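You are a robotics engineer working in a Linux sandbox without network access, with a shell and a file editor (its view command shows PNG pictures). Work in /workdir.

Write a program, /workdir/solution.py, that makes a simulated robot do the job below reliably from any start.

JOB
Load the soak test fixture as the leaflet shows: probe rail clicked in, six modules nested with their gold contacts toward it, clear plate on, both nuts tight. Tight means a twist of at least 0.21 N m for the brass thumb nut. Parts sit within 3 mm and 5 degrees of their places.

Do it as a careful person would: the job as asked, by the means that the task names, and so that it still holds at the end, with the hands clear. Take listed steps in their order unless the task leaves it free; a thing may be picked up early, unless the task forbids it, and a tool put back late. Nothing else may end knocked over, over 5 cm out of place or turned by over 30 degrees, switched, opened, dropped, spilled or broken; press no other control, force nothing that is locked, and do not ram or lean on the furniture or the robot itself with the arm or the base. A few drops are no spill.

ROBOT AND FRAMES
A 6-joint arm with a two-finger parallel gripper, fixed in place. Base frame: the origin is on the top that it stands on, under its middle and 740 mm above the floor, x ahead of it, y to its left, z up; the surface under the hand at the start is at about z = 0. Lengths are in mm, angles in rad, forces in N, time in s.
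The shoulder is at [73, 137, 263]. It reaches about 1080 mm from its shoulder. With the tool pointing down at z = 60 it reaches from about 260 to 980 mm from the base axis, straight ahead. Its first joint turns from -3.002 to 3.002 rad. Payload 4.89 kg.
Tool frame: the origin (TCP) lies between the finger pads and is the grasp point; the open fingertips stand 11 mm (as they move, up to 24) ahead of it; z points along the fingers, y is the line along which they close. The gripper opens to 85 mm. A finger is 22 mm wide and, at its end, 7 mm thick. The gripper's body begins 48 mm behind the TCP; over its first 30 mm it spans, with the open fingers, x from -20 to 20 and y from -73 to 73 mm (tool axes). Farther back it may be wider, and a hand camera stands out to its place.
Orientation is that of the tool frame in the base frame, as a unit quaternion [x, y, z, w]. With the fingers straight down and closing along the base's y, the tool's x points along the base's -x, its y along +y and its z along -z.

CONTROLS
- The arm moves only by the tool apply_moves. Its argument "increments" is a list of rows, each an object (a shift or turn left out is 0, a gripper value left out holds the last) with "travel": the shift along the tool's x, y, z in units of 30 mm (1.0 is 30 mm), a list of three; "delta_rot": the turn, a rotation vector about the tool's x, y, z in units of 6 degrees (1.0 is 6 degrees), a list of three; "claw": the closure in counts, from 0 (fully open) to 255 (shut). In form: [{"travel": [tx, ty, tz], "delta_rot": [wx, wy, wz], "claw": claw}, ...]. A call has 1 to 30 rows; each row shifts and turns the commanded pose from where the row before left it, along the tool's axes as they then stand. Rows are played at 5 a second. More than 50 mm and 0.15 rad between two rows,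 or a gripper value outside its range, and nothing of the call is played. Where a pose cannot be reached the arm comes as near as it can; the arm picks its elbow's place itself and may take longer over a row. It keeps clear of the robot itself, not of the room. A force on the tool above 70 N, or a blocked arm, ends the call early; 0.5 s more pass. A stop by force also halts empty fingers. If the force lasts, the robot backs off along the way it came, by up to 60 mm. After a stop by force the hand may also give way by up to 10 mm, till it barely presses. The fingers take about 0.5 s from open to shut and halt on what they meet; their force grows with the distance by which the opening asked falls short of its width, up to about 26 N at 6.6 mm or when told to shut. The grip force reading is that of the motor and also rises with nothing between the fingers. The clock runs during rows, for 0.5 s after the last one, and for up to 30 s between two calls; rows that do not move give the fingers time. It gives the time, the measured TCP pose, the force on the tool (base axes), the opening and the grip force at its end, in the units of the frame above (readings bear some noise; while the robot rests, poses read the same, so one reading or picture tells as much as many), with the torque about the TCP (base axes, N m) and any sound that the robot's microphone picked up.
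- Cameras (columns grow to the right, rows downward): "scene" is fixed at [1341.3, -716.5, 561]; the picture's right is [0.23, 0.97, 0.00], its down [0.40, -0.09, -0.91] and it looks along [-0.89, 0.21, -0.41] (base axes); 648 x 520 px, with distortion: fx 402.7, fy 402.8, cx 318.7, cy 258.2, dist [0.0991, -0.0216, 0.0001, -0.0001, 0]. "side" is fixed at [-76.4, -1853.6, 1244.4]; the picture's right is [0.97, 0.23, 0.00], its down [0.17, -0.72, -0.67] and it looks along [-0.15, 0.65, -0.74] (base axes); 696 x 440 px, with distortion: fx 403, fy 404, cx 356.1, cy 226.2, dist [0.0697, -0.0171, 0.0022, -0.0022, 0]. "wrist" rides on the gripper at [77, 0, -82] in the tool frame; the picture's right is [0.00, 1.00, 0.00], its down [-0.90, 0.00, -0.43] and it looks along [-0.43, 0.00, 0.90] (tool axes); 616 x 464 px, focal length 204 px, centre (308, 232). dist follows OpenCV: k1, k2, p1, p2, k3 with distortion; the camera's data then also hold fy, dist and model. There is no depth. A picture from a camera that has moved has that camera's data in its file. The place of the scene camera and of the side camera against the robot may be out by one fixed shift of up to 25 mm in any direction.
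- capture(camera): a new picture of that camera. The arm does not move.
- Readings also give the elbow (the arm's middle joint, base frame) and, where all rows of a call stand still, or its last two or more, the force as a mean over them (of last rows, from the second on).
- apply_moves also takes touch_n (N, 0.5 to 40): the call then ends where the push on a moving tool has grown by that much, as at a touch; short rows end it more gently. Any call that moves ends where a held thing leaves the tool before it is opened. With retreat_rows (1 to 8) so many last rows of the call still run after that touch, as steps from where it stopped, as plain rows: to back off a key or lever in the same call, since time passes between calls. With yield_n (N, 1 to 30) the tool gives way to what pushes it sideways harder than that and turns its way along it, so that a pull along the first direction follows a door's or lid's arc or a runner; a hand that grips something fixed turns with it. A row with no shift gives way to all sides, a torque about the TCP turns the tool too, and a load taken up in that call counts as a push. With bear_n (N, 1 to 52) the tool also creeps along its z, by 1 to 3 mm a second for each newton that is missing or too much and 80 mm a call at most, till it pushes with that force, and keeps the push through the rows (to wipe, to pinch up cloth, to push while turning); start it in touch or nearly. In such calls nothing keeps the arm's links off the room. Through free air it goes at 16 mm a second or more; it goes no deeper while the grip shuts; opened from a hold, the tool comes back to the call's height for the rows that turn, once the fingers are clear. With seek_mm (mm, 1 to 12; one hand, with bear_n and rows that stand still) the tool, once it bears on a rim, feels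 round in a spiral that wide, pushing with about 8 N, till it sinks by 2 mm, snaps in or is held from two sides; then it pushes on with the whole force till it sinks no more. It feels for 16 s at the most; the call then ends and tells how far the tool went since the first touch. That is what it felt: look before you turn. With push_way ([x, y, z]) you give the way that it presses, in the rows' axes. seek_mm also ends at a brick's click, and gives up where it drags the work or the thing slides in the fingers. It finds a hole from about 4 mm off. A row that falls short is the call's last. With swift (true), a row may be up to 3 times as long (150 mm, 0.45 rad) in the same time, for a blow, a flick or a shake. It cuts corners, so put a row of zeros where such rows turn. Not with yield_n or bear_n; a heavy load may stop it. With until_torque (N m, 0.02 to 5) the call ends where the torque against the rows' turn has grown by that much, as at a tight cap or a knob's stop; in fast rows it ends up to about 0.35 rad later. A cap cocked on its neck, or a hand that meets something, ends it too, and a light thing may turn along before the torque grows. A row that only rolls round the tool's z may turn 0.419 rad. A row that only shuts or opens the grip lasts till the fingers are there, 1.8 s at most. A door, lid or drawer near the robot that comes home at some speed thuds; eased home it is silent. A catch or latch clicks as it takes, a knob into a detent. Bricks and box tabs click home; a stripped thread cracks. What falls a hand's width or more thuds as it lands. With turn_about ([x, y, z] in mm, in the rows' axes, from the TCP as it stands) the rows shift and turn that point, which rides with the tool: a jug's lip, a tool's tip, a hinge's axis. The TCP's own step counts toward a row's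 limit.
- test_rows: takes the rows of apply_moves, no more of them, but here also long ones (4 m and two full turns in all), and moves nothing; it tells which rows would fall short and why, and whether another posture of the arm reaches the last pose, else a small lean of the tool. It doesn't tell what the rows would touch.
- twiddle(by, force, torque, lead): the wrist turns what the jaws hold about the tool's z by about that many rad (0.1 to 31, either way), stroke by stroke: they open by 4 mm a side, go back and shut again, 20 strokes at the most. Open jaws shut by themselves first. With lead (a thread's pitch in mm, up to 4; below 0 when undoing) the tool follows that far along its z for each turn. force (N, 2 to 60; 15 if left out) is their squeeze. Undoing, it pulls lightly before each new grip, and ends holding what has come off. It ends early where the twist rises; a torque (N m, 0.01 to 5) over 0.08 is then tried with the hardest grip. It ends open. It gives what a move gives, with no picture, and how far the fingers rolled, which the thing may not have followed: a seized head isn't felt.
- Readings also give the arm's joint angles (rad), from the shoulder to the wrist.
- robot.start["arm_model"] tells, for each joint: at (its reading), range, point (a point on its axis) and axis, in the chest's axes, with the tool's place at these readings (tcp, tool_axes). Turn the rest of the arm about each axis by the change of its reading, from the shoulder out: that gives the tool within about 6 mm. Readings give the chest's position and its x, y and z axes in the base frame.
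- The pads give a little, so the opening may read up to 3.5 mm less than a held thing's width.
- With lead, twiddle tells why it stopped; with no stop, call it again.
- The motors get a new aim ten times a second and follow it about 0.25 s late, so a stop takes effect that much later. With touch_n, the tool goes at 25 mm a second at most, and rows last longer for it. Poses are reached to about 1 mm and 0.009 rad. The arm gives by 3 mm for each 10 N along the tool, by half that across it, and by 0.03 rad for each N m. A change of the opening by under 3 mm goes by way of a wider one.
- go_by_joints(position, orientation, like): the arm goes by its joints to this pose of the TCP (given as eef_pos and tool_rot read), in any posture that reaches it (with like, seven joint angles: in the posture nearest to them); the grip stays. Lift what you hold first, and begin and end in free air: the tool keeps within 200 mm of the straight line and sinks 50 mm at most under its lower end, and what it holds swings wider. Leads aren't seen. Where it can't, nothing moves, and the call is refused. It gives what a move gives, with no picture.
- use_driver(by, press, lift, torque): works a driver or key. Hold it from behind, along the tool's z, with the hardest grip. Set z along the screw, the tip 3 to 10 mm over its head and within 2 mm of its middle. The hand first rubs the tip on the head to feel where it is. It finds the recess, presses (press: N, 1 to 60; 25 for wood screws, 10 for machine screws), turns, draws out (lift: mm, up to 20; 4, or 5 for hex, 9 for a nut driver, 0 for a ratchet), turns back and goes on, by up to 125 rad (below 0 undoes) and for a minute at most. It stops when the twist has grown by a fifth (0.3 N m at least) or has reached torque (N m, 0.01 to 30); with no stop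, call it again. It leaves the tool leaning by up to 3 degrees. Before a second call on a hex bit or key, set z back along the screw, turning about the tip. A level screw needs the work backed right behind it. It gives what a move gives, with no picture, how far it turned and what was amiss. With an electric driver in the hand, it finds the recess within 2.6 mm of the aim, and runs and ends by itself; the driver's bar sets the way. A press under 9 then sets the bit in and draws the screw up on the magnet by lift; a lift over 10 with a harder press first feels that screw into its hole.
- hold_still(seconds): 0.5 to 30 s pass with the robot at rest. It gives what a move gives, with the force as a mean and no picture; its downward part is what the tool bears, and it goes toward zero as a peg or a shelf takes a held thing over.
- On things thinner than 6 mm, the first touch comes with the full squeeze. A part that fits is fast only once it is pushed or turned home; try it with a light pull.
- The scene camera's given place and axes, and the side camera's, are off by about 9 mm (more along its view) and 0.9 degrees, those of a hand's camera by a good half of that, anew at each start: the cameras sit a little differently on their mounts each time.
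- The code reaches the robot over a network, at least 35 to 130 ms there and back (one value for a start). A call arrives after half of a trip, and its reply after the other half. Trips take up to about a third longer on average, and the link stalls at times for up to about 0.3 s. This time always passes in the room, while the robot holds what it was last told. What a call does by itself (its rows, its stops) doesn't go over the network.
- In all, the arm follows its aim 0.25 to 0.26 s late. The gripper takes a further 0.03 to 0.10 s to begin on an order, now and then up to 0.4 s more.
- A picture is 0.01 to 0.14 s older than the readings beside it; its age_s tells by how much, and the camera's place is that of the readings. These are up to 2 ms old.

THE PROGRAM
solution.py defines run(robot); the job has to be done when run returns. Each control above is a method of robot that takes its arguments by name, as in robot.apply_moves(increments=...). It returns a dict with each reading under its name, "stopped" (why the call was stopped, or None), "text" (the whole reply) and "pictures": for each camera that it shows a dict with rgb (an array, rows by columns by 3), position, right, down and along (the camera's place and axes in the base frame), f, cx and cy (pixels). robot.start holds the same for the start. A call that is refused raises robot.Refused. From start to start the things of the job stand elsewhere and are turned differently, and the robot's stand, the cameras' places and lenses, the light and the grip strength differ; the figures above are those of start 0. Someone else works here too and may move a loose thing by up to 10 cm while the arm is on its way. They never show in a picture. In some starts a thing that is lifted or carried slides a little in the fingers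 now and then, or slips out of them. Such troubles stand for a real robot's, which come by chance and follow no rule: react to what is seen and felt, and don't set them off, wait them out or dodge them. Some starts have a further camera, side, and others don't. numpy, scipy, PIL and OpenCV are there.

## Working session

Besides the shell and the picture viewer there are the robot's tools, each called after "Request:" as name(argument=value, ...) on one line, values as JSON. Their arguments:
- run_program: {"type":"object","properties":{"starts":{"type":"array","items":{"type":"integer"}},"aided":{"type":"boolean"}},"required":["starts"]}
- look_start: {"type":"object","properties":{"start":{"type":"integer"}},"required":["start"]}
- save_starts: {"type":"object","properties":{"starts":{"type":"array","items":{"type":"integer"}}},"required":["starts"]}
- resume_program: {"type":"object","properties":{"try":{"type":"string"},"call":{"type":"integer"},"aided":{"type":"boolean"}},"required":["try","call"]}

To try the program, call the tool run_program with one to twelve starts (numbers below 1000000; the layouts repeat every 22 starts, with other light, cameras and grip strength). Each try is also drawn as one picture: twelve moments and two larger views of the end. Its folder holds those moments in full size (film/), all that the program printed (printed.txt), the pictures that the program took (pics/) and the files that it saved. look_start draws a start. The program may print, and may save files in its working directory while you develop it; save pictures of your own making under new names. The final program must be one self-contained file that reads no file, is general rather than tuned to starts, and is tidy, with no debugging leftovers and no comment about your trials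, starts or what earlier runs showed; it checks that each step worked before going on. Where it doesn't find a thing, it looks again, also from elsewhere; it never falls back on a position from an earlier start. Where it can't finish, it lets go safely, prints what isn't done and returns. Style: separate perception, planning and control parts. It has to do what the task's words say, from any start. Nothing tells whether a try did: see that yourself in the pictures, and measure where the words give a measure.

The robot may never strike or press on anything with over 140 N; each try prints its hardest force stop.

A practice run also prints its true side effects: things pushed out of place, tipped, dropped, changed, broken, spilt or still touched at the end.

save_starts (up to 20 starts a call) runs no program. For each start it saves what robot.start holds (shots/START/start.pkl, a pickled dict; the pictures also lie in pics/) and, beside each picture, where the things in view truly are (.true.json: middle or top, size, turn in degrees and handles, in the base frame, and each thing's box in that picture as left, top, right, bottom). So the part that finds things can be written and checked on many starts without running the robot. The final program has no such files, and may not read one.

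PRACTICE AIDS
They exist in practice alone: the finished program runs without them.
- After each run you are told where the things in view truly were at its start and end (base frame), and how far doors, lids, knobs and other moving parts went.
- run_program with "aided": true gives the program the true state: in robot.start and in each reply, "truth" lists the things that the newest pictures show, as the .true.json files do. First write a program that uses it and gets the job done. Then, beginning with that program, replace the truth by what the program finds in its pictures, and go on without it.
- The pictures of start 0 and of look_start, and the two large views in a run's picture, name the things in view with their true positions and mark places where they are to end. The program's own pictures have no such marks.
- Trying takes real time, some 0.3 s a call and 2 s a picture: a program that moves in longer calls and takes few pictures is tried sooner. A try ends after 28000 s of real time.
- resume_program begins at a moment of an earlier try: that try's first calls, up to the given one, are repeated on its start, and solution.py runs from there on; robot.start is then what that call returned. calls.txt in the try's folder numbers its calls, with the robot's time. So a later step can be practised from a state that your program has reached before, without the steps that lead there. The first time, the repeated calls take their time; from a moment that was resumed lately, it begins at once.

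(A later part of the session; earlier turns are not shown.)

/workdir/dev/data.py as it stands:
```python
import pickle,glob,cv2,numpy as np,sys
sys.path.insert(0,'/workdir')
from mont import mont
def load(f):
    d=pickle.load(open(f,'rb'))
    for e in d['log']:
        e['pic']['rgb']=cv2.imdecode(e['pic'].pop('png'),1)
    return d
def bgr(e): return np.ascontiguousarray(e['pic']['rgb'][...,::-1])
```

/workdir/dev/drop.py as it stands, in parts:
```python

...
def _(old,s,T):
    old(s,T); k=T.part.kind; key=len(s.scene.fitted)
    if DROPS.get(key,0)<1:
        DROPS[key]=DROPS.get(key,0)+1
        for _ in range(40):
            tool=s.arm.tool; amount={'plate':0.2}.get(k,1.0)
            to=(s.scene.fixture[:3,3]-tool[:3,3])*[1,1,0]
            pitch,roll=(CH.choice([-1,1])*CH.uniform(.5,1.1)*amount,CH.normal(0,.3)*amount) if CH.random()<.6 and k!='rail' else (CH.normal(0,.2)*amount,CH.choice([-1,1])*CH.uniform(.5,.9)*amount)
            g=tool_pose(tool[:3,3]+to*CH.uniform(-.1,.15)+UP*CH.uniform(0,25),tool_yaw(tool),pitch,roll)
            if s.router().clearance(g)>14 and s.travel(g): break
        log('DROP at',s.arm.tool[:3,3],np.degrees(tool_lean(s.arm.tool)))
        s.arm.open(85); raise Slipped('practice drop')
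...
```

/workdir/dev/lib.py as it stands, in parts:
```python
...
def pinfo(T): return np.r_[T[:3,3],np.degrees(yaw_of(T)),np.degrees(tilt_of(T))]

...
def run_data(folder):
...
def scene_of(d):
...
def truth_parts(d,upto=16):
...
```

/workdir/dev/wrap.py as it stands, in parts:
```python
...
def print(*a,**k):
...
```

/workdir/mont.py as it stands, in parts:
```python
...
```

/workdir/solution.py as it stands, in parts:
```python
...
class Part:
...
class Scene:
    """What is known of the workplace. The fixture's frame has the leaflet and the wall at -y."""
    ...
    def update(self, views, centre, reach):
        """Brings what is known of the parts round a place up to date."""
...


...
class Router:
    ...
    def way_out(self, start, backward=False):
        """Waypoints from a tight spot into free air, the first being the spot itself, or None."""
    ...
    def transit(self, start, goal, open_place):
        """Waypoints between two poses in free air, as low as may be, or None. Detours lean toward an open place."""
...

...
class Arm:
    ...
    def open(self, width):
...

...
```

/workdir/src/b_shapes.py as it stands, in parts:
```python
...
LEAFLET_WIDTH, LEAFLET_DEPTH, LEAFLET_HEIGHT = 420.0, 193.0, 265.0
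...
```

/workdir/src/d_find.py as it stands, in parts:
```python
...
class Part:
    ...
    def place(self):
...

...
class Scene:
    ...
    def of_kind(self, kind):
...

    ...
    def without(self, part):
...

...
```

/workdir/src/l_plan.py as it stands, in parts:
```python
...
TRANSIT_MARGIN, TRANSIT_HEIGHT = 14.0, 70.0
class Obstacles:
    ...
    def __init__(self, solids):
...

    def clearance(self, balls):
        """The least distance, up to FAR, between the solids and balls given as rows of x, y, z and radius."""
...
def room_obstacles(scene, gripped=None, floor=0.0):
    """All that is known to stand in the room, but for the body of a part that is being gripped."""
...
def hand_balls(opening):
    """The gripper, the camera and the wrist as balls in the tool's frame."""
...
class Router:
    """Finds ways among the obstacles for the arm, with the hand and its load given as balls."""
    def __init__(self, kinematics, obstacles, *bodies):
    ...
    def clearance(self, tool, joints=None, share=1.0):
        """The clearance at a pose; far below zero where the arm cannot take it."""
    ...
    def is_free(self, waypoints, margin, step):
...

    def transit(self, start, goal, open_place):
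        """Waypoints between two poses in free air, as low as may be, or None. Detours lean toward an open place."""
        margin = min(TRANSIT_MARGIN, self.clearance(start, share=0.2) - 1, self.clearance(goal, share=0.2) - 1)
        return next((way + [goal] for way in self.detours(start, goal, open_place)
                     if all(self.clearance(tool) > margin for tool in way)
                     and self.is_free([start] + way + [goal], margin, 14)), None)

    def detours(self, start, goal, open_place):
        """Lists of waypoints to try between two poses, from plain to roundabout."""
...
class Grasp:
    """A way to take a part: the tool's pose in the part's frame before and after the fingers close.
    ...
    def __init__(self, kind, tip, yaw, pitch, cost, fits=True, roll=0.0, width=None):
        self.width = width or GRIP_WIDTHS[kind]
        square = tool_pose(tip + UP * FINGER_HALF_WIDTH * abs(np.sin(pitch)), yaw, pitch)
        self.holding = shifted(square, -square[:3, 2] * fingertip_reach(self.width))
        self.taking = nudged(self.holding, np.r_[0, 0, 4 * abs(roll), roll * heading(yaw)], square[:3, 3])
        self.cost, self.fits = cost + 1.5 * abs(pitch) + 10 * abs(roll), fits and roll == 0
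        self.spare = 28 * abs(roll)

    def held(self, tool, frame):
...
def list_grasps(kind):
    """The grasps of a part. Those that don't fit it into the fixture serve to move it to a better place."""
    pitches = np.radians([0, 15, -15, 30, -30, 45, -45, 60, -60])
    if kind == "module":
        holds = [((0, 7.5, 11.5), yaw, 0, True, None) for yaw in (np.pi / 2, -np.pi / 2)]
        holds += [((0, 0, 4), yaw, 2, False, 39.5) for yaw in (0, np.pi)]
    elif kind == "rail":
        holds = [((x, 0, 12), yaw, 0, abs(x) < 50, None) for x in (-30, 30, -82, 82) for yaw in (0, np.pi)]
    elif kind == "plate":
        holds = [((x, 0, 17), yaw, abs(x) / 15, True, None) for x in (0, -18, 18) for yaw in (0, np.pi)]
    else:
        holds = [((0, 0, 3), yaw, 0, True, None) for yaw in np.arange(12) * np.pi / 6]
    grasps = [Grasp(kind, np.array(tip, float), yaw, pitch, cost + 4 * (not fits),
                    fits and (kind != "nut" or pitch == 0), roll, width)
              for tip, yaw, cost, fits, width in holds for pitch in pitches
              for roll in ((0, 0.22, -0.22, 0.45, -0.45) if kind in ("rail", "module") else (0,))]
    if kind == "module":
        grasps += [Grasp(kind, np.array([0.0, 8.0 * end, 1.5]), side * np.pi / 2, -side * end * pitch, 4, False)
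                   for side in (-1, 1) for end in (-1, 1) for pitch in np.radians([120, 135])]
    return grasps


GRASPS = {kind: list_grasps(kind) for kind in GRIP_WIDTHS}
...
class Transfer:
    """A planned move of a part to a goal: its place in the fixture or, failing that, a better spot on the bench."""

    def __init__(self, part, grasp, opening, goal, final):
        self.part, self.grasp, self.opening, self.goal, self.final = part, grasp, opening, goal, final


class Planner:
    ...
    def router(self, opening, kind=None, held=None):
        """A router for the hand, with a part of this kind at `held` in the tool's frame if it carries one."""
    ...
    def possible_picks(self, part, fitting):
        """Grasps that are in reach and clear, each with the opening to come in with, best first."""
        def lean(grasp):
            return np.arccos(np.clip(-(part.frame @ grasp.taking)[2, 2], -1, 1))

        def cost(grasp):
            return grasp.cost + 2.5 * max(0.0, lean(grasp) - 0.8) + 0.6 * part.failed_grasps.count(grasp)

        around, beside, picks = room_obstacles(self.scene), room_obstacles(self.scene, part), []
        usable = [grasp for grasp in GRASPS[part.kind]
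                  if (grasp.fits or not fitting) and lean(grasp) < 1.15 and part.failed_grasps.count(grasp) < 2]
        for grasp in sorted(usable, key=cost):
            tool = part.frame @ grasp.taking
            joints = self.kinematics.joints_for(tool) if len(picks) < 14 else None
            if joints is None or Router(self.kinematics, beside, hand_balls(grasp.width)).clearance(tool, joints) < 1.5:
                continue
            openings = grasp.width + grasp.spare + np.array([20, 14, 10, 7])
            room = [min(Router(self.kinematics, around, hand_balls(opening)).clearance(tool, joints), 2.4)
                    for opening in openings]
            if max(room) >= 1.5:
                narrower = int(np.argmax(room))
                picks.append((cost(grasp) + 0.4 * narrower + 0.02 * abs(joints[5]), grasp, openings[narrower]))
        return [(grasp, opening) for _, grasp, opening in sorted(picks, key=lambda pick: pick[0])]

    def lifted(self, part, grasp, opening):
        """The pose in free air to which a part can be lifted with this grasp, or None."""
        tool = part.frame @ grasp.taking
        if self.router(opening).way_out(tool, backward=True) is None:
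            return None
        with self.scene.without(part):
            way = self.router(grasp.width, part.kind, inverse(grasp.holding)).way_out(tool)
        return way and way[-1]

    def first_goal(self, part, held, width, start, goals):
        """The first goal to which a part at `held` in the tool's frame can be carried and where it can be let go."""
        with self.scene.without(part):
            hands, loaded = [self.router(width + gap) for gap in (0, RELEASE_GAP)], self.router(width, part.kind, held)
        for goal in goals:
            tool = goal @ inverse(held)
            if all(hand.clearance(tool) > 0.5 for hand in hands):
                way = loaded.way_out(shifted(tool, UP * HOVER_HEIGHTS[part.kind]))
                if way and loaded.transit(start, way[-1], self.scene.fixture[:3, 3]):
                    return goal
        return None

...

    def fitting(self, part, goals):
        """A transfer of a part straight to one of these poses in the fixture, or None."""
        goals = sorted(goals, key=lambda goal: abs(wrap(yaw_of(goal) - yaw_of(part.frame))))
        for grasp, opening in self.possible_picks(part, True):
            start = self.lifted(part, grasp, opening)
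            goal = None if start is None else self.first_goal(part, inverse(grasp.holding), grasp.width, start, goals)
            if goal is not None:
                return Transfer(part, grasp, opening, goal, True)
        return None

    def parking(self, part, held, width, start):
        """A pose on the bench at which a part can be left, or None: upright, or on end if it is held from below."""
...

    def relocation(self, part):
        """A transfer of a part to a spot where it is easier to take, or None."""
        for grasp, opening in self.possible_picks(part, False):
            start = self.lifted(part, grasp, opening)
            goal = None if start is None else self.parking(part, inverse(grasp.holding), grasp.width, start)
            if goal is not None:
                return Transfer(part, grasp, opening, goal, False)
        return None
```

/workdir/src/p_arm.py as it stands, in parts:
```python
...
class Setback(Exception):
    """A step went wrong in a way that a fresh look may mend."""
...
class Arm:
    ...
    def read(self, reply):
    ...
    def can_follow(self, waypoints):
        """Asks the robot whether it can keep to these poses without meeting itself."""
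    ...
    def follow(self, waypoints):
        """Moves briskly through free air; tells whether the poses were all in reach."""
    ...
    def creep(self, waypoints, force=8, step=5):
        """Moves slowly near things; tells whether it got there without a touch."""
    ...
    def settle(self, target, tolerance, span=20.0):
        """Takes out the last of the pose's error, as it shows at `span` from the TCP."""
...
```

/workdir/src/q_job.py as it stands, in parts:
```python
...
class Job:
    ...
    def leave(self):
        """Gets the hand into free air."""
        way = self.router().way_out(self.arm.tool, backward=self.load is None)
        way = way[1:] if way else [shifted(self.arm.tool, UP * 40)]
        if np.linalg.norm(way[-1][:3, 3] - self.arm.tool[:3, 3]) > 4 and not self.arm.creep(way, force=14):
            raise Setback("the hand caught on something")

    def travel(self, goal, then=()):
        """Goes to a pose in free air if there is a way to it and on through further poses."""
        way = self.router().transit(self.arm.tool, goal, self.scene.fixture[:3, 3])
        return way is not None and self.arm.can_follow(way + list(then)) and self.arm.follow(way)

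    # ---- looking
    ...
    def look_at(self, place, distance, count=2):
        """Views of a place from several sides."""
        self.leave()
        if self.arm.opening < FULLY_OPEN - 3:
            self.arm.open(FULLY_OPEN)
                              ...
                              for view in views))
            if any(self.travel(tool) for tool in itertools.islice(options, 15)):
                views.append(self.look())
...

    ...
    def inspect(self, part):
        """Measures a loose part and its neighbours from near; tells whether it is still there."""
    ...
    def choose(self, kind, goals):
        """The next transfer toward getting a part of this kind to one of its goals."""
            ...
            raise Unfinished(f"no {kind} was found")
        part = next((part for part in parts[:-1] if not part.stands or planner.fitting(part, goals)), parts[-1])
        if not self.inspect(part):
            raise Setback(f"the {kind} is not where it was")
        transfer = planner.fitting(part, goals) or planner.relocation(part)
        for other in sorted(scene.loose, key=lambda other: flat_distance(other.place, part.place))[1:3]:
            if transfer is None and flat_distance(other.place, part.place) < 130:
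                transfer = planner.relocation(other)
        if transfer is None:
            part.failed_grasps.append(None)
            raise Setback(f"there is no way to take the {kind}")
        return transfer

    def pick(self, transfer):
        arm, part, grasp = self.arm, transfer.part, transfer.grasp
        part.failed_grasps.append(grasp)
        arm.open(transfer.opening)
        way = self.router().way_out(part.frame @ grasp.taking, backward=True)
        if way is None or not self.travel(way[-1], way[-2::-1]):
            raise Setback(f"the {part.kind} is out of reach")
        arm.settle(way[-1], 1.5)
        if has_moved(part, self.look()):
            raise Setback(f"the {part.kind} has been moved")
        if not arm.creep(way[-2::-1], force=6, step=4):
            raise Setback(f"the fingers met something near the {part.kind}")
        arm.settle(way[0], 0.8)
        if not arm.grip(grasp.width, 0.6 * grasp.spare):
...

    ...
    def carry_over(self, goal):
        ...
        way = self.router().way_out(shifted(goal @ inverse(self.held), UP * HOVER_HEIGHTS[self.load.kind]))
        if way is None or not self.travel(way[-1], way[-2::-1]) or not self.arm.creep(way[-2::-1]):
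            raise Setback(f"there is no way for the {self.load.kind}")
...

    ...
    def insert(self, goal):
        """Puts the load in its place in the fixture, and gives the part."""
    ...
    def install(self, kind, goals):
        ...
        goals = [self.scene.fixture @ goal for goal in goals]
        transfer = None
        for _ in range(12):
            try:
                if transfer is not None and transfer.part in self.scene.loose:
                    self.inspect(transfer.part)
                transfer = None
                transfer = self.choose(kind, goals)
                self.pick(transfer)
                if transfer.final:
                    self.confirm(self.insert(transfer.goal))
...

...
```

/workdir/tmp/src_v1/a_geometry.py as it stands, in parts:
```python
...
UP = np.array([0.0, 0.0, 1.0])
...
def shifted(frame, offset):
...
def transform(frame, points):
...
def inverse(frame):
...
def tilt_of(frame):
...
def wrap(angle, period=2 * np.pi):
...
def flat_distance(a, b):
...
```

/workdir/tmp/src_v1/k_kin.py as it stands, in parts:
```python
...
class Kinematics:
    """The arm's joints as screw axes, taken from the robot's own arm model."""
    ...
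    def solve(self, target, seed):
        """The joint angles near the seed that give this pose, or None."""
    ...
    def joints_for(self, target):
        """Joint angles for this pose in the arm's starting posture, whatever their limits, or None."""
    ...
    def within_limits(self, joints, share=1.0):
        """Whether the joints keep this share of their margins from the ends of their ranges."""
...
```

View /workdir/runs/027_start51/film.png

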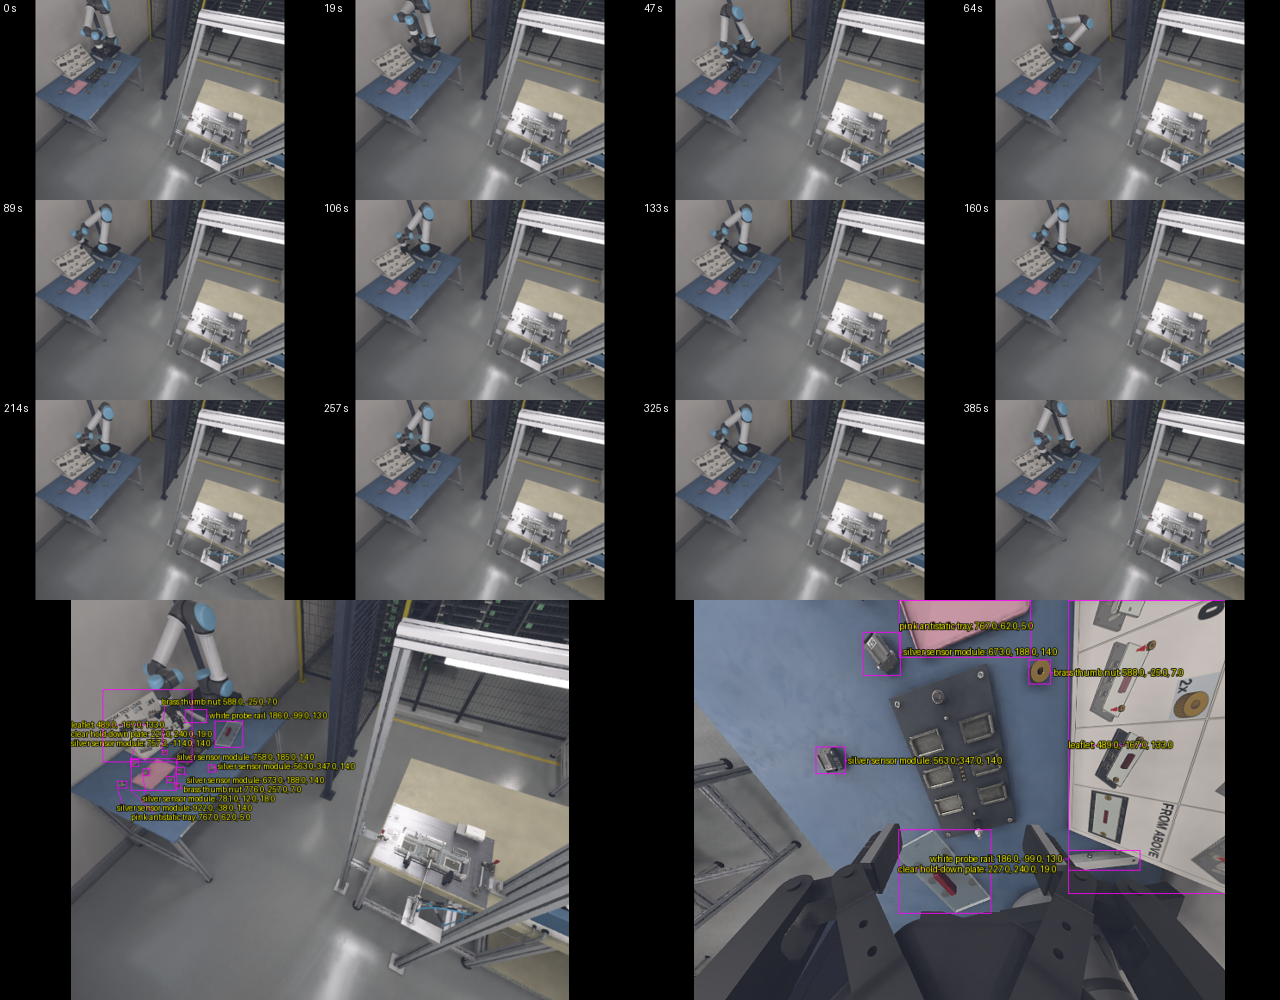

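```bash
cd /workdir; cat dev/oor.py; cat src/a_geometry.py | sed -n 1,102p; cat > tmp/d7.py <<'E'
import sys; sys.path.insert(0,'/workdir/dev')
from lib import *
d=run_data('027_start51'); S=scene_of(d); S.loose=truth_parts(d)
K=Kinematics(d['start']); P=Planner(K,S)
part=S.of_kind('rail')[0]; print(pinfo(part.frame),LEAFLET_WIDTH,K.points,K.limits)
beside=room_obstacles(S,part); around=room_obstacles(S)
def flipped(tool):
    out=[]
    for az in (-.6,-1.2,-1.8):
        j=K.solve(tool,[az,0,2.5,2.5-np.pi,-1.57,0.]) 
        if j is None: j=K.solve(tool,[az,0,2.5,2.5-np.pi,-1.57,2.5])
        if j is None: j=K.solve(tool,[az,0,2.5,2.5-np.pi,-1.57,-2.5])
        if j is not None and j[4]<0: j[5]=wrap(j[5]); return j
rows=[]
for x in (-90,-82,-30,30,82,90):
  for yaw in (0,np.pi):
    for pitch in np.radians([-67,-60,-52,-45,-30,-15,0,15,30,45,52,60,67]):
      for roll in (0,.22,-.22,.33,-.33,.45,-.45,.6,-.6):
        g=Grasp('rail',np.array([x,0,12.]),yaw,pitch,0,False,roll); tool=part.frame@g.taking
        hb=hand_balls(24+g.spare+7)
        c=around.clearance(np.c_[transform(tool,hb[:,:3]),hb[:,3]])
        if c<1: continue
        for name,j in (('std',K.joints_for(tool)),('flip',flipped(tool))):
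            if j is None or not K.within_limits(j,0.3): continue
            c=Router(K,around,hb).clearance(tool,j,.3)
            if c>1: print(name,x,round(yaw),round(np.degrees(pitch)),roll,'c %.1f'%c,tool[:3,3].round(),j)
E
python tmp/d7.py
```

```text
def run(robot):
    arm=Arm(robot); K=arm.kinematics; np.set_printoptions(precision=2)
    def test(t):
        rows=[r for r in arm.rows([shifted(t,UP*100+[60,0,0]),shifted(t,UP*60),t],60,.24) if r]; j=K.joints_for(t)
        _print(t[:3,3],np.degrees(tool_lean(t))[:2].round(),j,robot.test_rows(increments=rows)['text'][:150])
    for x in (340,325,310,300,290,270): test(tool_pose((x,0,60),0))
    d=pickle.load(open('/workdir/tmp/l7.pkl','rb')) if False else None
    for yaw,p,r in ((-97,45,26),(-97,45,-26),(83,-45,26),(83,-45,-26),(-97,-45,26),(83,45,26),(-97,-45,-26),(83,45,-26)):
        t=tool_pose((205.3,-1.8,36.8),np.radians(yaw),np.radians(p),np.radians(r)); j=K.joints_for(t)
        if K.within_limits(j,.3) and t[0,2]<0 and t[1,2]<0: test(t)
"""Loads the soak test fixture: probe rail, six modules, clear plate and two thumb nuts.

Everything is found with the hand camera. The file has four parts: geometry, perception,
planning and control."""

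import contextlib
import itertools
import math

import cv2
import numpy as np
from scipy import fft, ndimage
from scipy.spatial import ConvexHull

# =====================================================================================
# Geometry (mm and rad; poses are 4 x 4 matrices)
# =====================================================================================

UP = np.array([0.0, 0.0, 1.0])
FINGERS_DOWN = np.diag([-1.0, 1.0, -1.0])


def rotation(vector):
    """The matrix of a rotation vector."""
    x, y, z = (float(value) for value in vector)
    angle = max(math.hypot(x, y, z), 1e-12)
    x, y, z, c, s = x / angle, y / angle, z / angle, math.cos(angle), math.sin(angle)
    t = 1 - c
    return np.array([[c + x * x * t, x * y * t - z * s, x * z * t + y * s],
                     [x * y * t + z * s, c + y * y * t, y * z * t - x * s],
                     [x * z * t - y * s, y * z * t + x * s, c + z * z * t]])


def rotation_vector(matrix):
    axis = np.array([matrix[2, 1] - matrix[1, 2], matrix[0, 2] - matrix[2, 0], matrix[1, 0] - matrix[0, 1]]) / 2
    sine, cosine = math.hypot(*axis), (matrix[0, 0] + matrix[1, 1] + matrix[2, 2] - 1) / 2
    if cosine < -0.99:
        return cv2.Rodrigues(np.ascontiguousarray(matrix[:3, :3]))[0].ravel()
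    return axis * math.atan2(sine, cosine) / max(sine, 1e-12)


def quaternion_matrix(quaternion):
    axis, w = np.array(quaternion[:3], float), quaternion[3]
    size = np.linalg.norm(axis)
    return rotation(axis * 2 * np.arctan2(size, w) / max(size, 1e-12))


def nearest_rotation(matrix):
    u, _, v = np.linalg.svd(np.asarray(matrix, float))
    return u @ v


def pose(place=(0, 0, 0), yaw=0.0, axes=None):
    result = np.eye(4)
    result[:3, :3] = rotation(UP * yaw) @ (np.eye(3) if axes is None else axes)
    result[:3, 3] = place
    return result


def tool_pose(place, yaw, pitch=0.0, roll=0.0):
    """Fingers down, then pitched about the line along which they close and rolled across it."""
    return pose(place, yaw, rotation([roll, 0, 0]) @ rotation([0, pitch, 0]) @ FINGERS_DOWN)


def shifted(frame, offset):
    result = frame.copy()
    result[:3, 3] += offset
    return result


def transform(frame, points):
    return np.asarray(points, float) @ frame[:3, :3].T + frame[:3, 3]


def inverse(frame):
    return pose(-frame[:3, :3].T @ frame[:3, 3], axes=frame[:3, :3].T)


def yaw_of(frame):
    """The turn about the vertical that is left when the frame's tilt is taken out."""
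    return np.arctan2(frame[1, 0] - frame[0, 1], frame[0, 0] + frame[1, 1])


def tilt_of(frame):
    return np.arccos(np.clip(frame[2, 2], -1, 1))


def wrap(angle, period=2 * np.pi):
    return (angle + period / 2) % period - period / 2


def heading(angle):
    return np.array([np.cos(angle), np.sin(angle), 0.0])


def flat_distance(a, b):
    return float(np.hypot(a[0] - b[0], a[1] - b[1]))


def box_corners(x, y, z):
    return np.array([(a, b, c) for a in x for b in y for c in z], float)

[186. -99.   0. -97.   0.] 420.0 [[ 60.1   -0.08 263.1 ]
 [  0.75 124.5  263.1 ]
 [ 41.5   -1.18 687.8 ]
 [373.74 157.15 552.7 ]
 [319.09 271.83 552.7 ]
 [409.27 314.86 452.6 ]] [[-2.97  2.97]
 [-1.66  1.95]
 [ 0.03  2.86]
 [-1.15  4.76]
 [-2.97  2.97]
 [-3.05  3.05]]
std -90 0 -45 -0.33 c 4.1 [204.   6.  37.] [0.15 0.47 2.76 2.68 2.24 1.9 ]
flip -90 0 -45 -0.33 c 4.1 [204.   6.  37.] [ 0.15  0.87  2.26 -0.57 -2.24 -1.24]
std -90 0 -45 -0.45 c 3.2 [206.   6.  37.] [0.13 0.47 2.7  2.53 2.22 1.86]
flip -90 0 -45 -0.45 c 3.2 [206.   6.  37.] [ 0.13  0.91  2.22 -0.65 -2.22 -1.28]
flip -90 0 -30 -0.33 c 5.7 [205.   1.  38.] [-0.09  0.68  2.35 -0.45 -2.09 -1.54]
std -90 0 -30 -0.45 c 3.2 [207.   1.  38.] [-0.1   0.34  2.78  2.66  2.08  1.6 ]
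flip -90 0 -30 -0.45 c 3.2 [207.   1.  38.] [-0.1   0.76  2.29 -0.56 -2.08 -1.54]
flip -90 0 -15 -0.33 c 4.4 [205.  -4.  38.] [-0.4   0.56  2.42 -0.4  -1.91 -1.85]
flip -90 3 15 0.33 c 4.5 [205.  -4.  38.] [-0.4   0.56  2.42 -0.4  -1.91  1.29]
flip -90 3 30 0.33 c 5.7 [205.   1.  38.] [-0.09  0.68  2.35 -0.45 -2.08  1.6 ]
std -90 3 30 0.45 c 3.2 [207.   1.  38.] [-0.1   0.34  2.78  2.66  2.08 -1.54]
flip -90 3 30 0.45 c 3.2 [207.   1.  38.] [-0.1   0.76  2.29 -0.56 -2.08  1.6 ]
std -90 3 45 0.33 c 4.1 [204.   6.  37.] [ 0.15  0.47  2.76  2.68  2.24 -1.24]
flip -90 3 45 0.33 c 4.1 [204.   6.  37.] [ 0.15  0.87  2.26 -0.56 -2.24  1.9 ]
std -90 3 45 0.45 c 3.2 [206.   6.  37.] [ 0.13  0.47  2.7   2.53  2.22 -1.28]
flip -90 3 45 0.45 c 3.2 [206.   6.  37.] [ 0.13  0.91  2.22 -0.65 -2.22  1.86]
std -90 3 52 0.33 c 2.4 [204.   8.  36.] [ 0.24  0.53  2.71  2.56  2.3  -1.1 ]
std -90 3 52 0.45 c 3.1 [206.   8.  36.] [ 0.22  0.53  2.66  2.44  2.28 -1.16]
std -90 3 60 0.45 c 3.0 [205.  10.  34.] [ 0.31  0.61  2.61  2.32  2.34 -1.02]
std -90 3 67 0.45 c 2.9 [204.  12.  32.] [ 0.38  0.68  2.56  2.21  2.38 -0.89]
std -82 0 -45 -0.33 c 3.1 [203.  -2.  37.] [0.12 0.49 2.78 2.73 2.25 1.87]
flip -82 0 -45 -0.33 c 3.1 [203.  -2.  37.] [ 0.12  0.86  2.28 -0.53 -2.25 -1.27]
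std -82 0 -45 -0.45 c 3.2 [205.  -2.  37.] [0.1  0.48 2.72 2.58 2.24 1.83]
flip -82 0 -45 -0.45 c 3.2 [205.  -2.  37.] [ 0.1   0.91  2.23 -0.62 -2.24 -1.31]
flip -82 0 -30 -0.33 c 5.4 [204.  -7.  38.] [-0.13  0.68  2.37 -0.43 -2.1  -1.58]
flip -82 0 -30 -0.45 c 3.2 [206.  -7.  38.] [-0.13  0.75  2.3  -0.54 -2.1  -1.58]
flip -82 3 30 0.33 c 5.4 [204.  -7.  38.] [-0.13  0.67  2.37 -0.42 -2.1   1.56]
flip -82 3 30 0.45 c 3.2 [206.  -7.  38.] [-0.13  0.75  2.3  -0.54 -2.1   1.56]
std -82 3 45 0.33 c 3.1 [203.  -2.  37.] [ 0.12  0.49  2.78  2.73  2.25 -1.27]
flip -82 3 45 0.33 c 3.1 [203.  -2.  37.] [ 0.12  0.86  2.28 -0.53 -2.25  1.87]
std -82 3 45 0.45 c 3.2 [205.  -2.  37.] [ 0.1   0.48  2.72  2.57  2.24 -1.31]
flip -82 3 45 0.45 c 3.2 [205.  -2.  37.] [ 0.1   0.91  2.23 -0.62 -2.24  1.83]
std -82 3 52 0.33 c 1.4 [203.   0.  36.] [ 0.21  0.54  2.73  2.61  2.32 -1.13]
flip -82 3 52 0.33 c 1.4 [203.   0.  36.] [ 0.22  0.96  2.23 -0.61 -2.31  2.01]
std -82 3 52 0.45 c 3.1 [205.   0.  36.] [ 0.19  0.54  2.68  2.49  2.3  -1.19]
flip -82 3 52 0.45 c 3.1 [205.   0.  36.] [ 0.19  1.    2.2  -0.68 -2.3   1.95]
std -82 3 60 0.45 c 3.0 [204.   2.  34.] [ 0.28  0.62  2.63  2.37  2.36 -1.04]
std -82 3 67 0.45 c 2.1 [203.   4.  32.] [ 0.35  0.69  2.58  2.25  2.41 -0.91]
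flip -30 0 -45 -0.45 c 3.2 [199. -53.  37.] [-0.12  0.87  2.31 -0.42 -2.35 -1.56]
flip -30 3 45 0.45 c 3.2 [199. -53.  37.] [-0.12  0.87  2.31 -0.42 -2.35  1.58]
```

```bash
cd /workdir; awk '$2>86 && $2<96' runs/027_start51/calls.txt; cat > tmp/mk7.py <<'E'
import sys,pickle; sys.path.insert(0,'/workdir/dev')
from lib import *
d=run_data('027_start51'); S=scene_of(d); parts=truth_parts(d)
open('/workdir/dev/oor.py','w').write('''
SC=%r
PARTS=%r
def run(robot):
    np.set_printoptions(precision=2,suppress=True,linewidth=200)
    arm=Arm(robot); K=arm.kinematics
    S=Scene.__new__(Scene); S.__dict__.update({k:np.array(v) for k,v in SC.items()}); S.loose=[Part(k,np.array(f)) for k,f in PARTS]; S.fitted=[]
    part=S.of_kind('rail')[0]; around=room_obstacles(S)
    for x in (-90,-82):
      for yaw in (0,np.pi):
        for pitch in (-67,-60,-52,-45,-30,30,45,52,60,67):
          for roll in (.33,-.33,.45,-.45,.55,-.55):
            g=Grasp('rail',np.array([x,0,12.]),yaw,np.radians(pitch),0,False,roll); tool=part.frame@g.taking
            R=Router(K,around,hand_balls(24+g.spare+7)); j=K.joints_for(tool)
            if j is None or R.clearance(tool,j,.3)<1: continue
            way=R.way_out(tool,True); tr=way and R.transit(arm.tool,way[-1],S.fixture[:3,3])
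            if not tr: print(x,round(yaw),pitch,roll,'no way'); continue
            w=tr+way[-2::-1]
            rows=next(r for r in ([row for row in arm.rows(w,s,s/250) if row] for s in (60,120,240,480)) if len(r)<=30)
            print(x,round(yaw),pitch,roll,j[2].round(2),len(rows),robot.test_rows(increments=rows)['text'][:230])
'''%({k:v.tolist() for k,v in d['scene'].items()},[(p.kind,p.frame.tolist()) for p in parts]))
E
python tmp/mk7.py; cat src/*.py dev/oor.py > solution.py
```

```text
59 88.8 s apply_moves
60 90.1 s apply_moves
61 90.2 s capture
62 93.9 s apply_moves
63 94.4 s test_rows
```

Request:
resume_program(try="027_start51", call=62)

```text
start 51: the program ran to its end; ended at 105 s after 18 calls; force stops 0; side effects: none; picture: runs/029_start51/film.png
truly, at the start (base frame, mm): silver sensor module middle [781.0, 12.0, 18.0], turned 126.0 degrees; silver sensor module middle [922.0, -38.0, 14.0], turned 68.0 degrees; silver sensor module middle [673.0, 188.0, 14.0], turned -69.0 degrees; silver sensor module middle [757.0, -114.0, 14.0], turned 119.0 degrees; silver sensor module middle [563.0, 347.0, 14.0], turned 83.0 degrees; silver sensor module middle [758.0, 185.0, 14.0], turned 114.0 degrees; clear hold-down plate middle [227.0, 240.0, 19.0], turned -164.0 degrees; white probe rail middle [186.0, -99.0, 13.0], turned -97.0 degrees; brass thumb nut middle [588.0, -25.0, 7.0], turned 65.0 degrees; brass thumb nut middle [776.0, 257.0, 7.0], turned 80.0 degrees
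truly, at the end (base frame, mm): silver sensor module middle [781.0, 12.0, 18.0], turned 126.0 degrees; silver sensor module middle [922.0, -38.0, 14.0], turned 68.0 degrees; silver sensor module middle [673.0, 188.0, 14.0], turned -69.0 degrees; silver sensor module middle [757.0, -114.0, 14.0], turned 119.0 degrees; silver sensor module middle [563.0, 347.0, 14.0], turned 83.0 degrees; silver sensor module middle [758.0, 185.0, 14.0], turned 114.0 degrees; clear hold-down plate middle [227.0, 240.0, 19.0], turned -164.0 degrees; white probe rail middle [186.0, -99.0, 13.0], turned -97.0 degrees; brass thumb nut middle [588.0, -25.0, 7.0], turned 65.0 degrees; brass thumb nut middle [776.0, 257.0, 7.0], turned 80.0 degrees; leaflet middle [489.0, -167.0, 133.0], turned 177.0 degrees
ody; short by 2.0 mm and 0.227 rad; another posture of the arm reaches the last pose)
-90 3 52 0.33 2.71 30 would fall short: row 11, 12, 13, 14, 15, 16, 17, 18, 19, 20, 21, 22, 23, 24 (row 11: the arm would meet the robot's body; short by 2.0 mm and 0.262 rad; another posture of the arm reaches the last pose)
-90 3 52 0.45 2.66 17 would fall short: row 6, 7, 8, 9, 10, 11, 12, 13 (row 6: the arm would meet the robot's body; short by 3.0 mm and 0.332 rad; another posture of the arm reaches the last pose)
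-90 3 60 0.45 2.61 29 would fall short: row 9, 10, 11, 12, 13, 14, 15, 16, 17, 18, 19, 20, 21, 22, 23, 24, 25, 26, 27, 28, 29 (row 9: the arm would meet the robot's body; short by 2.0 mm and 0.175 rad; another posture of the arm reaches the last pose)
-90 3 67 0.45 2.56 29 would fall short: row 9, 10, 11, 12, 13, 14, 15, 16, 17, 18, 19, 20, 21, 22, 23, 24, 25, 26, 27, 28, 29 (row 9: the arm would meet the robot's body; short by 3.0 mm and 0.227 rad; another posture of the arm reaches the last pose)
-82 0 -45 -0.33 2.78 12 every row is in reach
-82 0 -45 -0.45 2.72 12 every row is in reach
-82 3 45 0.33 2.78 30 would fall short: row 11, 12, 13, 14, 15, 16, 17, 18, 19, 20, 21, 22, 23, 24, 25, 26, 27, 28, 29, 30 (row 11: the arm would meet the robot's body; short by 2.0 mm and 0.279 rad; another posture of the arm reaches the last pose)
-82 3 45 0.45 2.72 30 would fall short: row 10, 11, 12, 13, 14, 15, 16, 17, 18, 19, 20, 21, 22 (row 10: the arm would meet the robot's body; short by 2.0 mm and 0.227 rad; another posture of the arm reaches the last pose)
-82 3 52 0.33 2.73 30 would fall short: row 11, 12, 13, 14, 15, 16, 17, 18, 19, 20, 21, 22, 23, 24 (row 11: the arm would meet the robot's body; short by 2.0 mm and 0.262 rad; another posture of the arm reaches the last pose)
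-82 3 52 0.45 2.68 17 would fall short: row 6, 7, 8, 9, 10, 11, 12 (row 6: the arm would meet the robot's body; short by 3.0 mm and 0.332 rad; another posture of the arm reaches the last pose)
-82 3 60 0.45 2.63 29 would fall short: row 9, 10, 11, 12, 13, 14, 15, 16, 17, 18, 19, 20, 21, 22, 23, 24, 25, 26, 27, 28, 29 (row 9: the arm would meet the robot's body; short by 2.0 mm and 0.175 rad; another posture of the arm reaches the last pose)
-82 3 67 0.45 2.58 29 would fall short: row 9, 10, 11, 12, 13, 14, 15, 16, 17, 18, 19, 20, 21, 22, 23, 24, 25, 26, 27, 28, 29 (row 9: the arm would meet the robot's body; short by 3.0 mm and 0.227 rad; another posture of the arm reaches the last pose)
```

```bash
cd /workdir; cut -c1-75 runs/029_start51/printed.txt | head -12
```

```text
-90 0 -45 -0.33 2.76 12 every row is in reach
-90 0 -45 -0.45 2.7 12 every row is in reach
-90 0 -30 -0.45 2.78 12 every row is in reach
-90 3 30 0.45 2.78 28 would fall short: row 8, 9, 10, 11, 12, 13, 14, 15, 1
-90 3 45 0.33 2.76 30 would fall short: row 11, 12, 13, 14, 15, 16, 17, 18,
-90 3 45 0.45 2.7 30 would fall short: row 10, 11, 12, 13, 14, 15, 16, 17, 
-90 3 52 0.33 2.71 30 would fall short: row 11, 12, 13, 14, 15, 16, 17, 18,
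-90 3 52 0.45 2.66 17 would fall short: row 6, 7, 8, 9, 10, 11, 12, 13 (row
-90 3 60 0.45 2.61 29 would fall short: row 9, 10, 11, 12, 13, 14, 15, 16, 
-90 3 67 0.45 2.56 29 would fall short: row 9, 10, 11, 12, 13, 14, 15, 16, 
-82 0 -45 -0.33 2.78 12 every row is in reach
-82 0 -45 -0.45 2.72 12 every row is in reach
```

```bash
cd /workdir; python - <<'E'
import re
def sub(f,a,b):
    s=open(f).read(); assert s.count(a)==1,(f,a,s.count(a)); open(f,'w').write(s.replace(a,b))
L='src/l_plan.py'; Q='src/q_job.py'
sub(L,'''    def transit(self, start, goal, open_place):
        """Waypoints between two poses in free air, as low as may be, or None. Detours lean toward an open place."""
        margin = min(TRANSIT_MARGIN, self.clearance(start, share=0.2) - 1, self.clearance(goal, share=0.2) - 1)
        return next((way + [goal] for way in self.detours(start, goal, open_place)
                     if all(self.clearance(tool) > margin for tool in way)
                     and self.is_free([start] + way + [goal], margin, 14)), None)
''','''    def transits(self, start, goal, open_place):
        """Lists of waypoints between two poses in free air, the plainest first. Detours lean toward an open place."""
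        margin = min(TRANSIT_MARGIN, self.clearance(start, share=0.2) - 1, self.clearance(goal, share=0.2) - 1)
        return (way + [goal] for way in self.detours(start, goal, open_place)
                if all(self.clearance(tool) > margin for tool in way) and self.is_free([start] + way + [goal], margin, 14))
''')
sub(L,"if way and loaded.transit(start, way[-1], self.scene.fixture[:3, 3]):","if way and any(loaded.transits(start, way[-1], self.scene.fixture[:3, 3])):")
sub(L,'''        self.spare = 28 * abs(roll)
''','''        self.spare, self.from_below = 28 * abs(roll), self.holding[2, 2] > 0
''')
sub(L,"for x in (-30, 30, -82, 82) for yaw in (0, np.pi)]","for x in (-30, 30, -82, 82, -88, 88) for yaw in (0, np.pi)]")
sub(L,"holds = [((x, 0, 12), yaw, 0, abs(x) < 50, None)","holds = [((x, 0, 12), yaw, abs(x) / 100, abs(x) < 50, None)")
sub(L,'''        usable = [grasp for grasp in GRASPS[part.kind]
                  if (grasp.fits or not fitting) and lean(grasp) < 1.15 and part.failed_grasps.count(grasp) < 2]
''','''        usable = [grasp for grasp in GRASPS[part.kind]
                  if (grasp.fits or not fitting) and lean(grasp) < 1.15 and part.failed_grasps.count(grasp) < 2
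                  and (tilt_of(part.frame) > 1.8 or not grasp.from_below)]
''')
sub(L,'''            if joints is None or Router(self.kinematics, beside, hand_balls(grasp.width)).clearance(tool, joints) < 1.5:
                continue
''','''            if joints is None or room(beside, grasp.width) < 1.5:
                continue
''')
sub(L,'''            room = [min(Router(self.kinematics, around, hand_balls(opening)).clearance(tool, joints), 2.4)
                    for opening in openings]
            if max(room) >= 1.5:
                narrower = int(np.argmax(room))
                picks.append((cost(grasp) + 0.4 * narrower + 0.02 * abs(joints[5]), grasp, openings[narrower]))
''','''            rooms = [min(room(around, opening), 2.4) for opening in openings]
            if max(rooms) >= 1.5:
                narrower, cramped = int(np.argmax(rooms)), not self.kinematics.within_limits(joints)
                picks.append((cost(grasp) + 0.4 * narrower + 2 * cramped + 0.02 * abs(joints[5]), grasp, openings[narrower]))
''')
sub(L,'''        around, beside, picks = room_obstacles''','''        def room(obstacles, opening):
            return Router(self.kinematics, obstacles, hand_balls(opening)).clearance(tool, joints, 0.6)

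        around, beside, picks = room_obstacles''')
sub(L,'''    def fitting(self, part, goals):
        """A transfer of a part straight to one of these poses in the fixture, or None."""''','''    def fittings(self, part, goals):
        """Transfers of a part straight to one of these poses in the fixture, best first."""''')
sub(L,'''                return Transfer(part, grasp, opening, goal, True)
        return None
''','''                yield Transfer(part, grasp, opening, goal, True)
''')
sub(L,'''    def relocation(self, part):
        """A transfer of a part to a spot where it is easier to take, or None."""''','''    def relocations(self, part):
        """Transfers of a part to a spot where it is easier to take, best first."""''')
sub(L,'''                return Transfer(part, grasp, opening, goal, False)
        return None
''','''                yield Transfer(part, grasp, opening, goal, False)
''')
sub(Q,'''        way = self.router().way_out(self.arm.tool, backward=self.load is None)
        way = way[1:] if way else [shifted(self.arm.tool, UP * 40)]
        if np.linalg.norm(way[-1][:3, 3] - self.arm.tool[:3, 3]) > 4 and not self.arm.creep(way, force=14):
            raise Setback("the hand caught on something")

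    def travel(self, goal, then=()):
        """Goes to a pose in free air if there is a way to it and on through further poses."""
        way = self.router().transit(self.arm.tool, goal, self.scene.fixture[:3, 3])
        return way is not None and self.arm.can_follow(way + list(then)) and self.arm.follow(way)
''','''        for _ in range(2):
            way = self.router().way_out(self.arm.tool, backward=self.load is None)
            way = way[1:] if way else [shifted(self.arm.tool, UP * 40)]
            if np.linalg.norm(way[-1][:3, 3] - self.arm.tool[:3, 3]) < 4 or self.arm.creep(way, force=14):
                return
        raise Setback("the hand caught on something")

    def route(self, router, onward):
        """A way through free air to the first of these poses from which the arm can go on through the rest, or None."""
        ways = router.transits(self.arm.tool, onward[0], self.scene.fixture[:3, 3])
        return next((way for way in itertools.islice(ways, 3) if self.arm.can_follow(way + onward[1:])), None)

    def travel(self, onward):
        """Goes to the first of these poses if there is a route; tells whether it got there."""
        way = self.route(self.router(), onward)
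        return way is not None and self.arm.follow(way)
''')
sub(Q,"if any(self.travel(tool) for","if any(self.travel([tool]) for")
sub(Q,"planner.fitting(part, goals)), parts[-1])","any(planner.fittings(part, goals))), parts[-1])")
sub(Q,'''        transfer = planner.fitting(part, goals) or planner.relocation(part)
        for other in sorted(scene.loose, key=lambda other: flat_distance(other.place, part.place))[1:3]:
            if transfer is None and flat_distance(other.place, part.place) < 130:
                transfer = planner.relocation(other)
        if transfer is None:
            part.failed_grasps.append(None)
            raise Setback(f"there is no way to take the {kind}")
        return transfer
''','''        cluster = sorted((other for other in scene.loose if flat_distance(other.place, part.place) < 130),
                         key=lambda other: flat_distance(other.place, part.place))[:3]
        for transfer in itertools.chain(planner.fittings(part, goals), *map(planner.relocations, cluster)):
            if self.route(planner.router(transfer.opening), transfer.way_in):
                return transfer
        part.failed_grasps.append(None)
        raise Setback(f"there is no way to take the {kind}")
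''')
sub(Q,'''        way = self.router().way_out(part.frame @ grasp.taking, backward=True)
        if way is None or not self.travel(way[-1], way[-2::-1]):
            raise Setback(f"the {part.kind} is out of reach")
        arm.settle(way[-1], 1.5)
''','''        if not self.travel(way):
            raise Setback(f"the {part.kind} is out of reach")
        arm.settle(way[0], 1.5)
''')
sub(Q,"arm, part, grasp = self.arm, transfer.part, transfer.grasp","arm, part, grasp, way = self.arm, transfer.part, transfer.grasp, transfer.way_in")
sub(Q,"if not arm.creep(way[-2::-1], force=6, step=4):","if not arm.creep(way[1:], force=6, step=4):")
sub(Q,"arm.settle(way[0], 0.8)","arm.settle(way[-1], 0.8)")
sub(Q,"if way is None or not self.travel(way[-1], way[-2::-1]) or not","if way is None or not self.travel(way[::-1]) or not")
sub(Q,'''        transfer = None
        for _ in range(12):
            try:
                if transfer is not None and transfer.part in self.scene.loose:
                    self.inspect(transfer.part)
                transfer = None
                transfer = self.choose(kind, goals)
                self.pick(transfer)
''','''        touched = []
        for _ in range(12):
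            try:
                while touched:
                    self.inspect(touched.pop())
                transfer = self.choose(kind, goals)
                touched.append(transfer.part)
                self.pick(transfer)
                touched.clear()
''')
sub(L,'''    def __init__(self, part, grasp, opening, goal, final):
        self.part, self.grasp, self.opening, self.goal, self.final = part, grasp, opening, goal, final
''','''    def __init__(self, part, grasp, opening, way_in, goal, final):
        self.part, self.grasp, self.opening, self.way_in = part, grasp, opening, way_in
        self.goal, self.final = goal, final
''')
sub(L,'''    def lifted(self, part, grasp, opening):
        """The pose in free air to which a part can be lifted with this grasp, or None."""
        tool = part.frame @ grasp.taking
        if self.router(opening).way_out(tool, backward=True) is None:
            return None
        with self.scene.without(part):
            way = self.router(grasp.width, part.kind, inverse(grasp.holding)).way_out(tool)
        return way and way[-1]
''','''    def lifts(self, part, fitting):
        """The picks that the hand can get to and away from, each with its way in and the pose that the lift ends at."""
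        for grasp, opening in self.possible_picks(part, fitting):
            tool = part.frame @ grasp.taking
            empty = self.router(opening).way_out(tool, backward=True)
            with self.scene.without(part):
                loaded = empty and self.router(grasp.width, part.kind, inverse(grasp.holding)).way_out(tool)
            if loaded:
                yield grasp, opening, empty[::-1], loaded[-1]
''')
sub(L,'''        for grasp, opening in self.possible_picks(part, True):
            start = self.lifted(part, grasp, opening)
            goal = None if start is None else self.first_goal(part, inverse(grasp.holding), grasp.width, start, goals)
            if goal is not None:
                yield Transfer(part, grasp, opening, goal, True)
''','''        for grasp, opening, way_in, lifted in self.lifts(part, True):
            goal = self.first_goal(part, inverse(grasp.holding), grasp.width, lifted, goals)
            if goal is not None:
                yield Transfer(part, grasp, opening, way_in, goal, True)
''')
sub(L,'''        for grasp, opening in self.possible_picks(part, False):
            start = self.lifted(part, grasp, opening)
            goal = None if start is None else self.parking(part, inverse(grasp.holding), grasp.width, start)
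            if goal is not None:
                yield Transfer(part, grasp, opening, goal, False)
''','''        for grasp, opening, way_in, lifted in self.lifts(part, False):
            goal = self.parking(part, inverse(grasp.holding), grasp.width, lifted)
            if goal is not None:
                yield Transfer(part, grasp, opening, way_in, goal, False)
''')
sub('dev/drop.py',"s.travel(g)","s.travel([g])")
E
cat dev/tp.py tmp/dt.py
```

```text
from lib import *
import pickle
# offline planner test from truth
for f in sorted(glob.glob('/workdir/runs/01[45]_start*/data.pkl'))[int(sys.argv[1])::2]:
    st=int(f.split('/')[-2].split('start')[1]); c=f'/workdir/tmp/scene{st}.pkl'
    try: d,S=pickle.load(open(c,'rb'))
    except Exception:
        d=load(f); m=Mount(); V=views_of(d,m); H=[v for v in V if v.e['tag']=='high']
        F=find_fixture(H,m); S=Scene(F,H); d.pop('log'); pickle.dump((d,S),open(c,'wb'))
    K=Kinematics(d['start']); P=Planner(K,S)
    S.fallen=set(); S.loose=[Part(kind_of(u),truth_pose(u)) for u in d['truth'] if kind_of(u) in S.COUNTS]
    S.tray=([truth_pose(u) for u in d['truth'] if kind_of(u)=='tray']+[None])[0]
    out=[];t0=time.time()
    for name,kind,goals in job_steps():
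        goals=[S.fixture@g for g in goals]
        for k in range(3):
            parts=sorted(S.of_kind(kind),key=lambda p:flat_distance(p.place,S.fixture[:3,3]))
            if not parts: out.append('none'); break
            part=next((p for p in parts[:-1] if P.fitting(p,goals)),parts[-1])
            T=P.fitting(part,goals) or P.relocation(part)
            if T is None: out.append(f'FAIL {kind}{part.place.round()}'); S.loose.remove(part); break
            g=T.grasp; S.loose.remove(part); R=P.router(g.width,kind,inverse(g.holding))
            a=R.way_out(part.frame@g.taking); b=R.way_out(shifted(T.goal@g.holding,UP*HOVER_HEIGHTS[kind])); w=R.transit(a[-1],b[-1],S.fixture[:3,3])
            out.append(f"{kind[0]}{'' if T.final else '!reloc'}:{np.degrees(tilt_of(g.taking[:3,:3]@FINGERS_DOWN)):.0f}/{T.opening-g.width:.0f}/{len(a)}{len(b)}{len(w) if w else 'NOROUTE'}")
            part.frame=T.goal
            if T.final: S.fitted.append(part); break
            S.loose.append(part)
    print(st%22,f'{time.time()-t0:.0f}s',' '.join(out),flush=True)
import sys; sys.path.insert(0,'/workdir/dev')
from lib import *
d=run_data('023_start10'); S=scene_of(d); K=Kinematics(d['start']); P=Planner(K,S)
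goals=[S.fixture@g for g in job_steps()[1][2]]
for kind in ('module',):
  goals=[S.fixture@g for g in [s for s in job_steps() if s[1]==kind][0][2]]
  for rest in TOPPLED[kind]:
    out=[]
    for yaw in (0.3,2,4):
        part=Part(kind,pose((760,-155,0),yaw)@rest); S.loose=[part]; t0=time.time(); o=''
        for k in range(3):
            T=P.fitting(part,goals) or P.relocation(part)
            if T is None: o+=' FAIL'; break
            o+=f" {'fit' if T.final else 'park'} {np.degrees(tool_lean(part.frame@T.grasp.taking))[:2].round()}->{np.degrees(tool_lean(T.goal@T.grasp.holding))[:2].round()}"
            part.frame=T.goal
            if T.final: break
        out.append(o+f' {time.time()-t0:.0f}s')
    print(kind,-rest[2,:3],'|'.join(out),flush=True)
```

```bash
cd /workdir; python - <<'E'
for f in ('dev/tp.py','tmp/dt.py'):
    s=open(f).read()
    s=s.replace("T=P.fitting(part,goals) or P.relocation(part)","T=next(itertools.chain(P.fittings(part,goals),P.relocations(part)),None)").replace("if P.fitting(p,goals)","if any(P.fittings(p,goals))").replace("w=R.transit(a[-1],b[-1],S.fixture[:3,3])","w=next(R.transits(a[-1],b[-1],S.fixture[:3,3]),None)")
    open(f,'w').write(s)
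E
nproc; (timeout 550 python dev/tp.py 0 > tmp/tp0.txt 2>&1 &  timeout 550 python dev/tp.py 1 > tmp/tp1.txt 2>&1; wait); cat tmp/tp0.txt tmp/tp1.txt | sort -n | cut -c1-210
```

```text
2
0 8s r:0/20/223 m:0/20/221 m:0/20/221 m:0/20/221 m:45/20/221 m:30/20/221 m:0/20/223 p:0/20/223 n:0/20/221 n:0/20/221
1 10s r:0/20/223 m:0/20/221 m:0/20/221 m:0/20/223 m:0/20/221 m:0/20/223 m:15/20/223 p:30/20/423 n:0/20/221 n:0/20/221
2 11s r:0/20/223 m:0/20/221 m:0/20/221 m:0/20/221 m:0/20/221 m:0/20/223 m:15/20/223 p:45/20/423 n:0/20/221 n:0/20/221
3 12s r:0/20/223 m:0/20/221 m:0/20/221 m:0/20/221 m:0/20/221 m:0/20/223 m:0/20/221 p:15/20/423 n:0/20/221 n:0/20/221
4 13s r:0/20/221 m:0/20/221 m:0/20/221 m:0/20/221 m:0/20/221 m:0/20/223 m:0/20/221 p:0/20/224 n:0/20/221 n:0/20/221
5 8s r:0/20/223 m:0/20/221 m:0/20/221 m:0/20/223 m:0/20/221 m:0/20/223 m:0/20/221 p:0/20/223 n:0/20/221 n:0/20/221
6 10s r:0/20/223 m:0/20/221 m:0/20/221 m:0/20/223 m:0/20/223 m:0/20/221 m:0/20/223 p:15/20/423 n:0/20/221 n:0/20/221
7 15s r!reloc:63/23/423 r:0/20/223 m:0/20/223 m:0/20/221 m:0/20/223 m:0/20/223 m:30/20/421 m:0/20/223 p:15/20/223 n:0/20/221 n:0/20/221
8 9s r:0/20/223 m:0/20/221 m:0/20/221 m:0/20/221 m:15/20/221 m:15/20/223 m:0/20/221 p:15/20/223 n:0/20/221 n:0/20/221
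9 9s r:0/20/223 m:0/20/223 m:0/20/223 m:0/20/223 m:0/20/223 m:0/20/221 m:0/20/223 p:15/20/221 n:0/20/221 n:0/20/221
10 12s r:0/20/223 m:0/20/221 m:0/20/223 m:0/20/221 m:0/20/223 m:0/20/221 m:0/20/221 p:30/20/423 n:0/20/221 n!reloc:15/20/221 n:0/20/221
11 8s r:0/20/223 m:0/20/221 m:0/20/221 m:0/20/221 m:0/20/221 m:0/20/221 m:0/20/221 p:45/20/423 n:0/20/221 n:0/20/221
12 7s r:0/20/223 m:0/20/221 m:0/20/221 m:0/20/221 m:0/20/221 m:0/20/221 m:0/20/221 p:15/20/223 n:0/20/221 n:0/20/221
19 10s r:30/20/423 m:0/20/221 m:0/20/221 m:0/20/221 m:0/20/221 m:0/20/223 m!reloc:13/26/421 m:0/20/223 p:15/20/221 n:0/20/223 n:0/20/221
```

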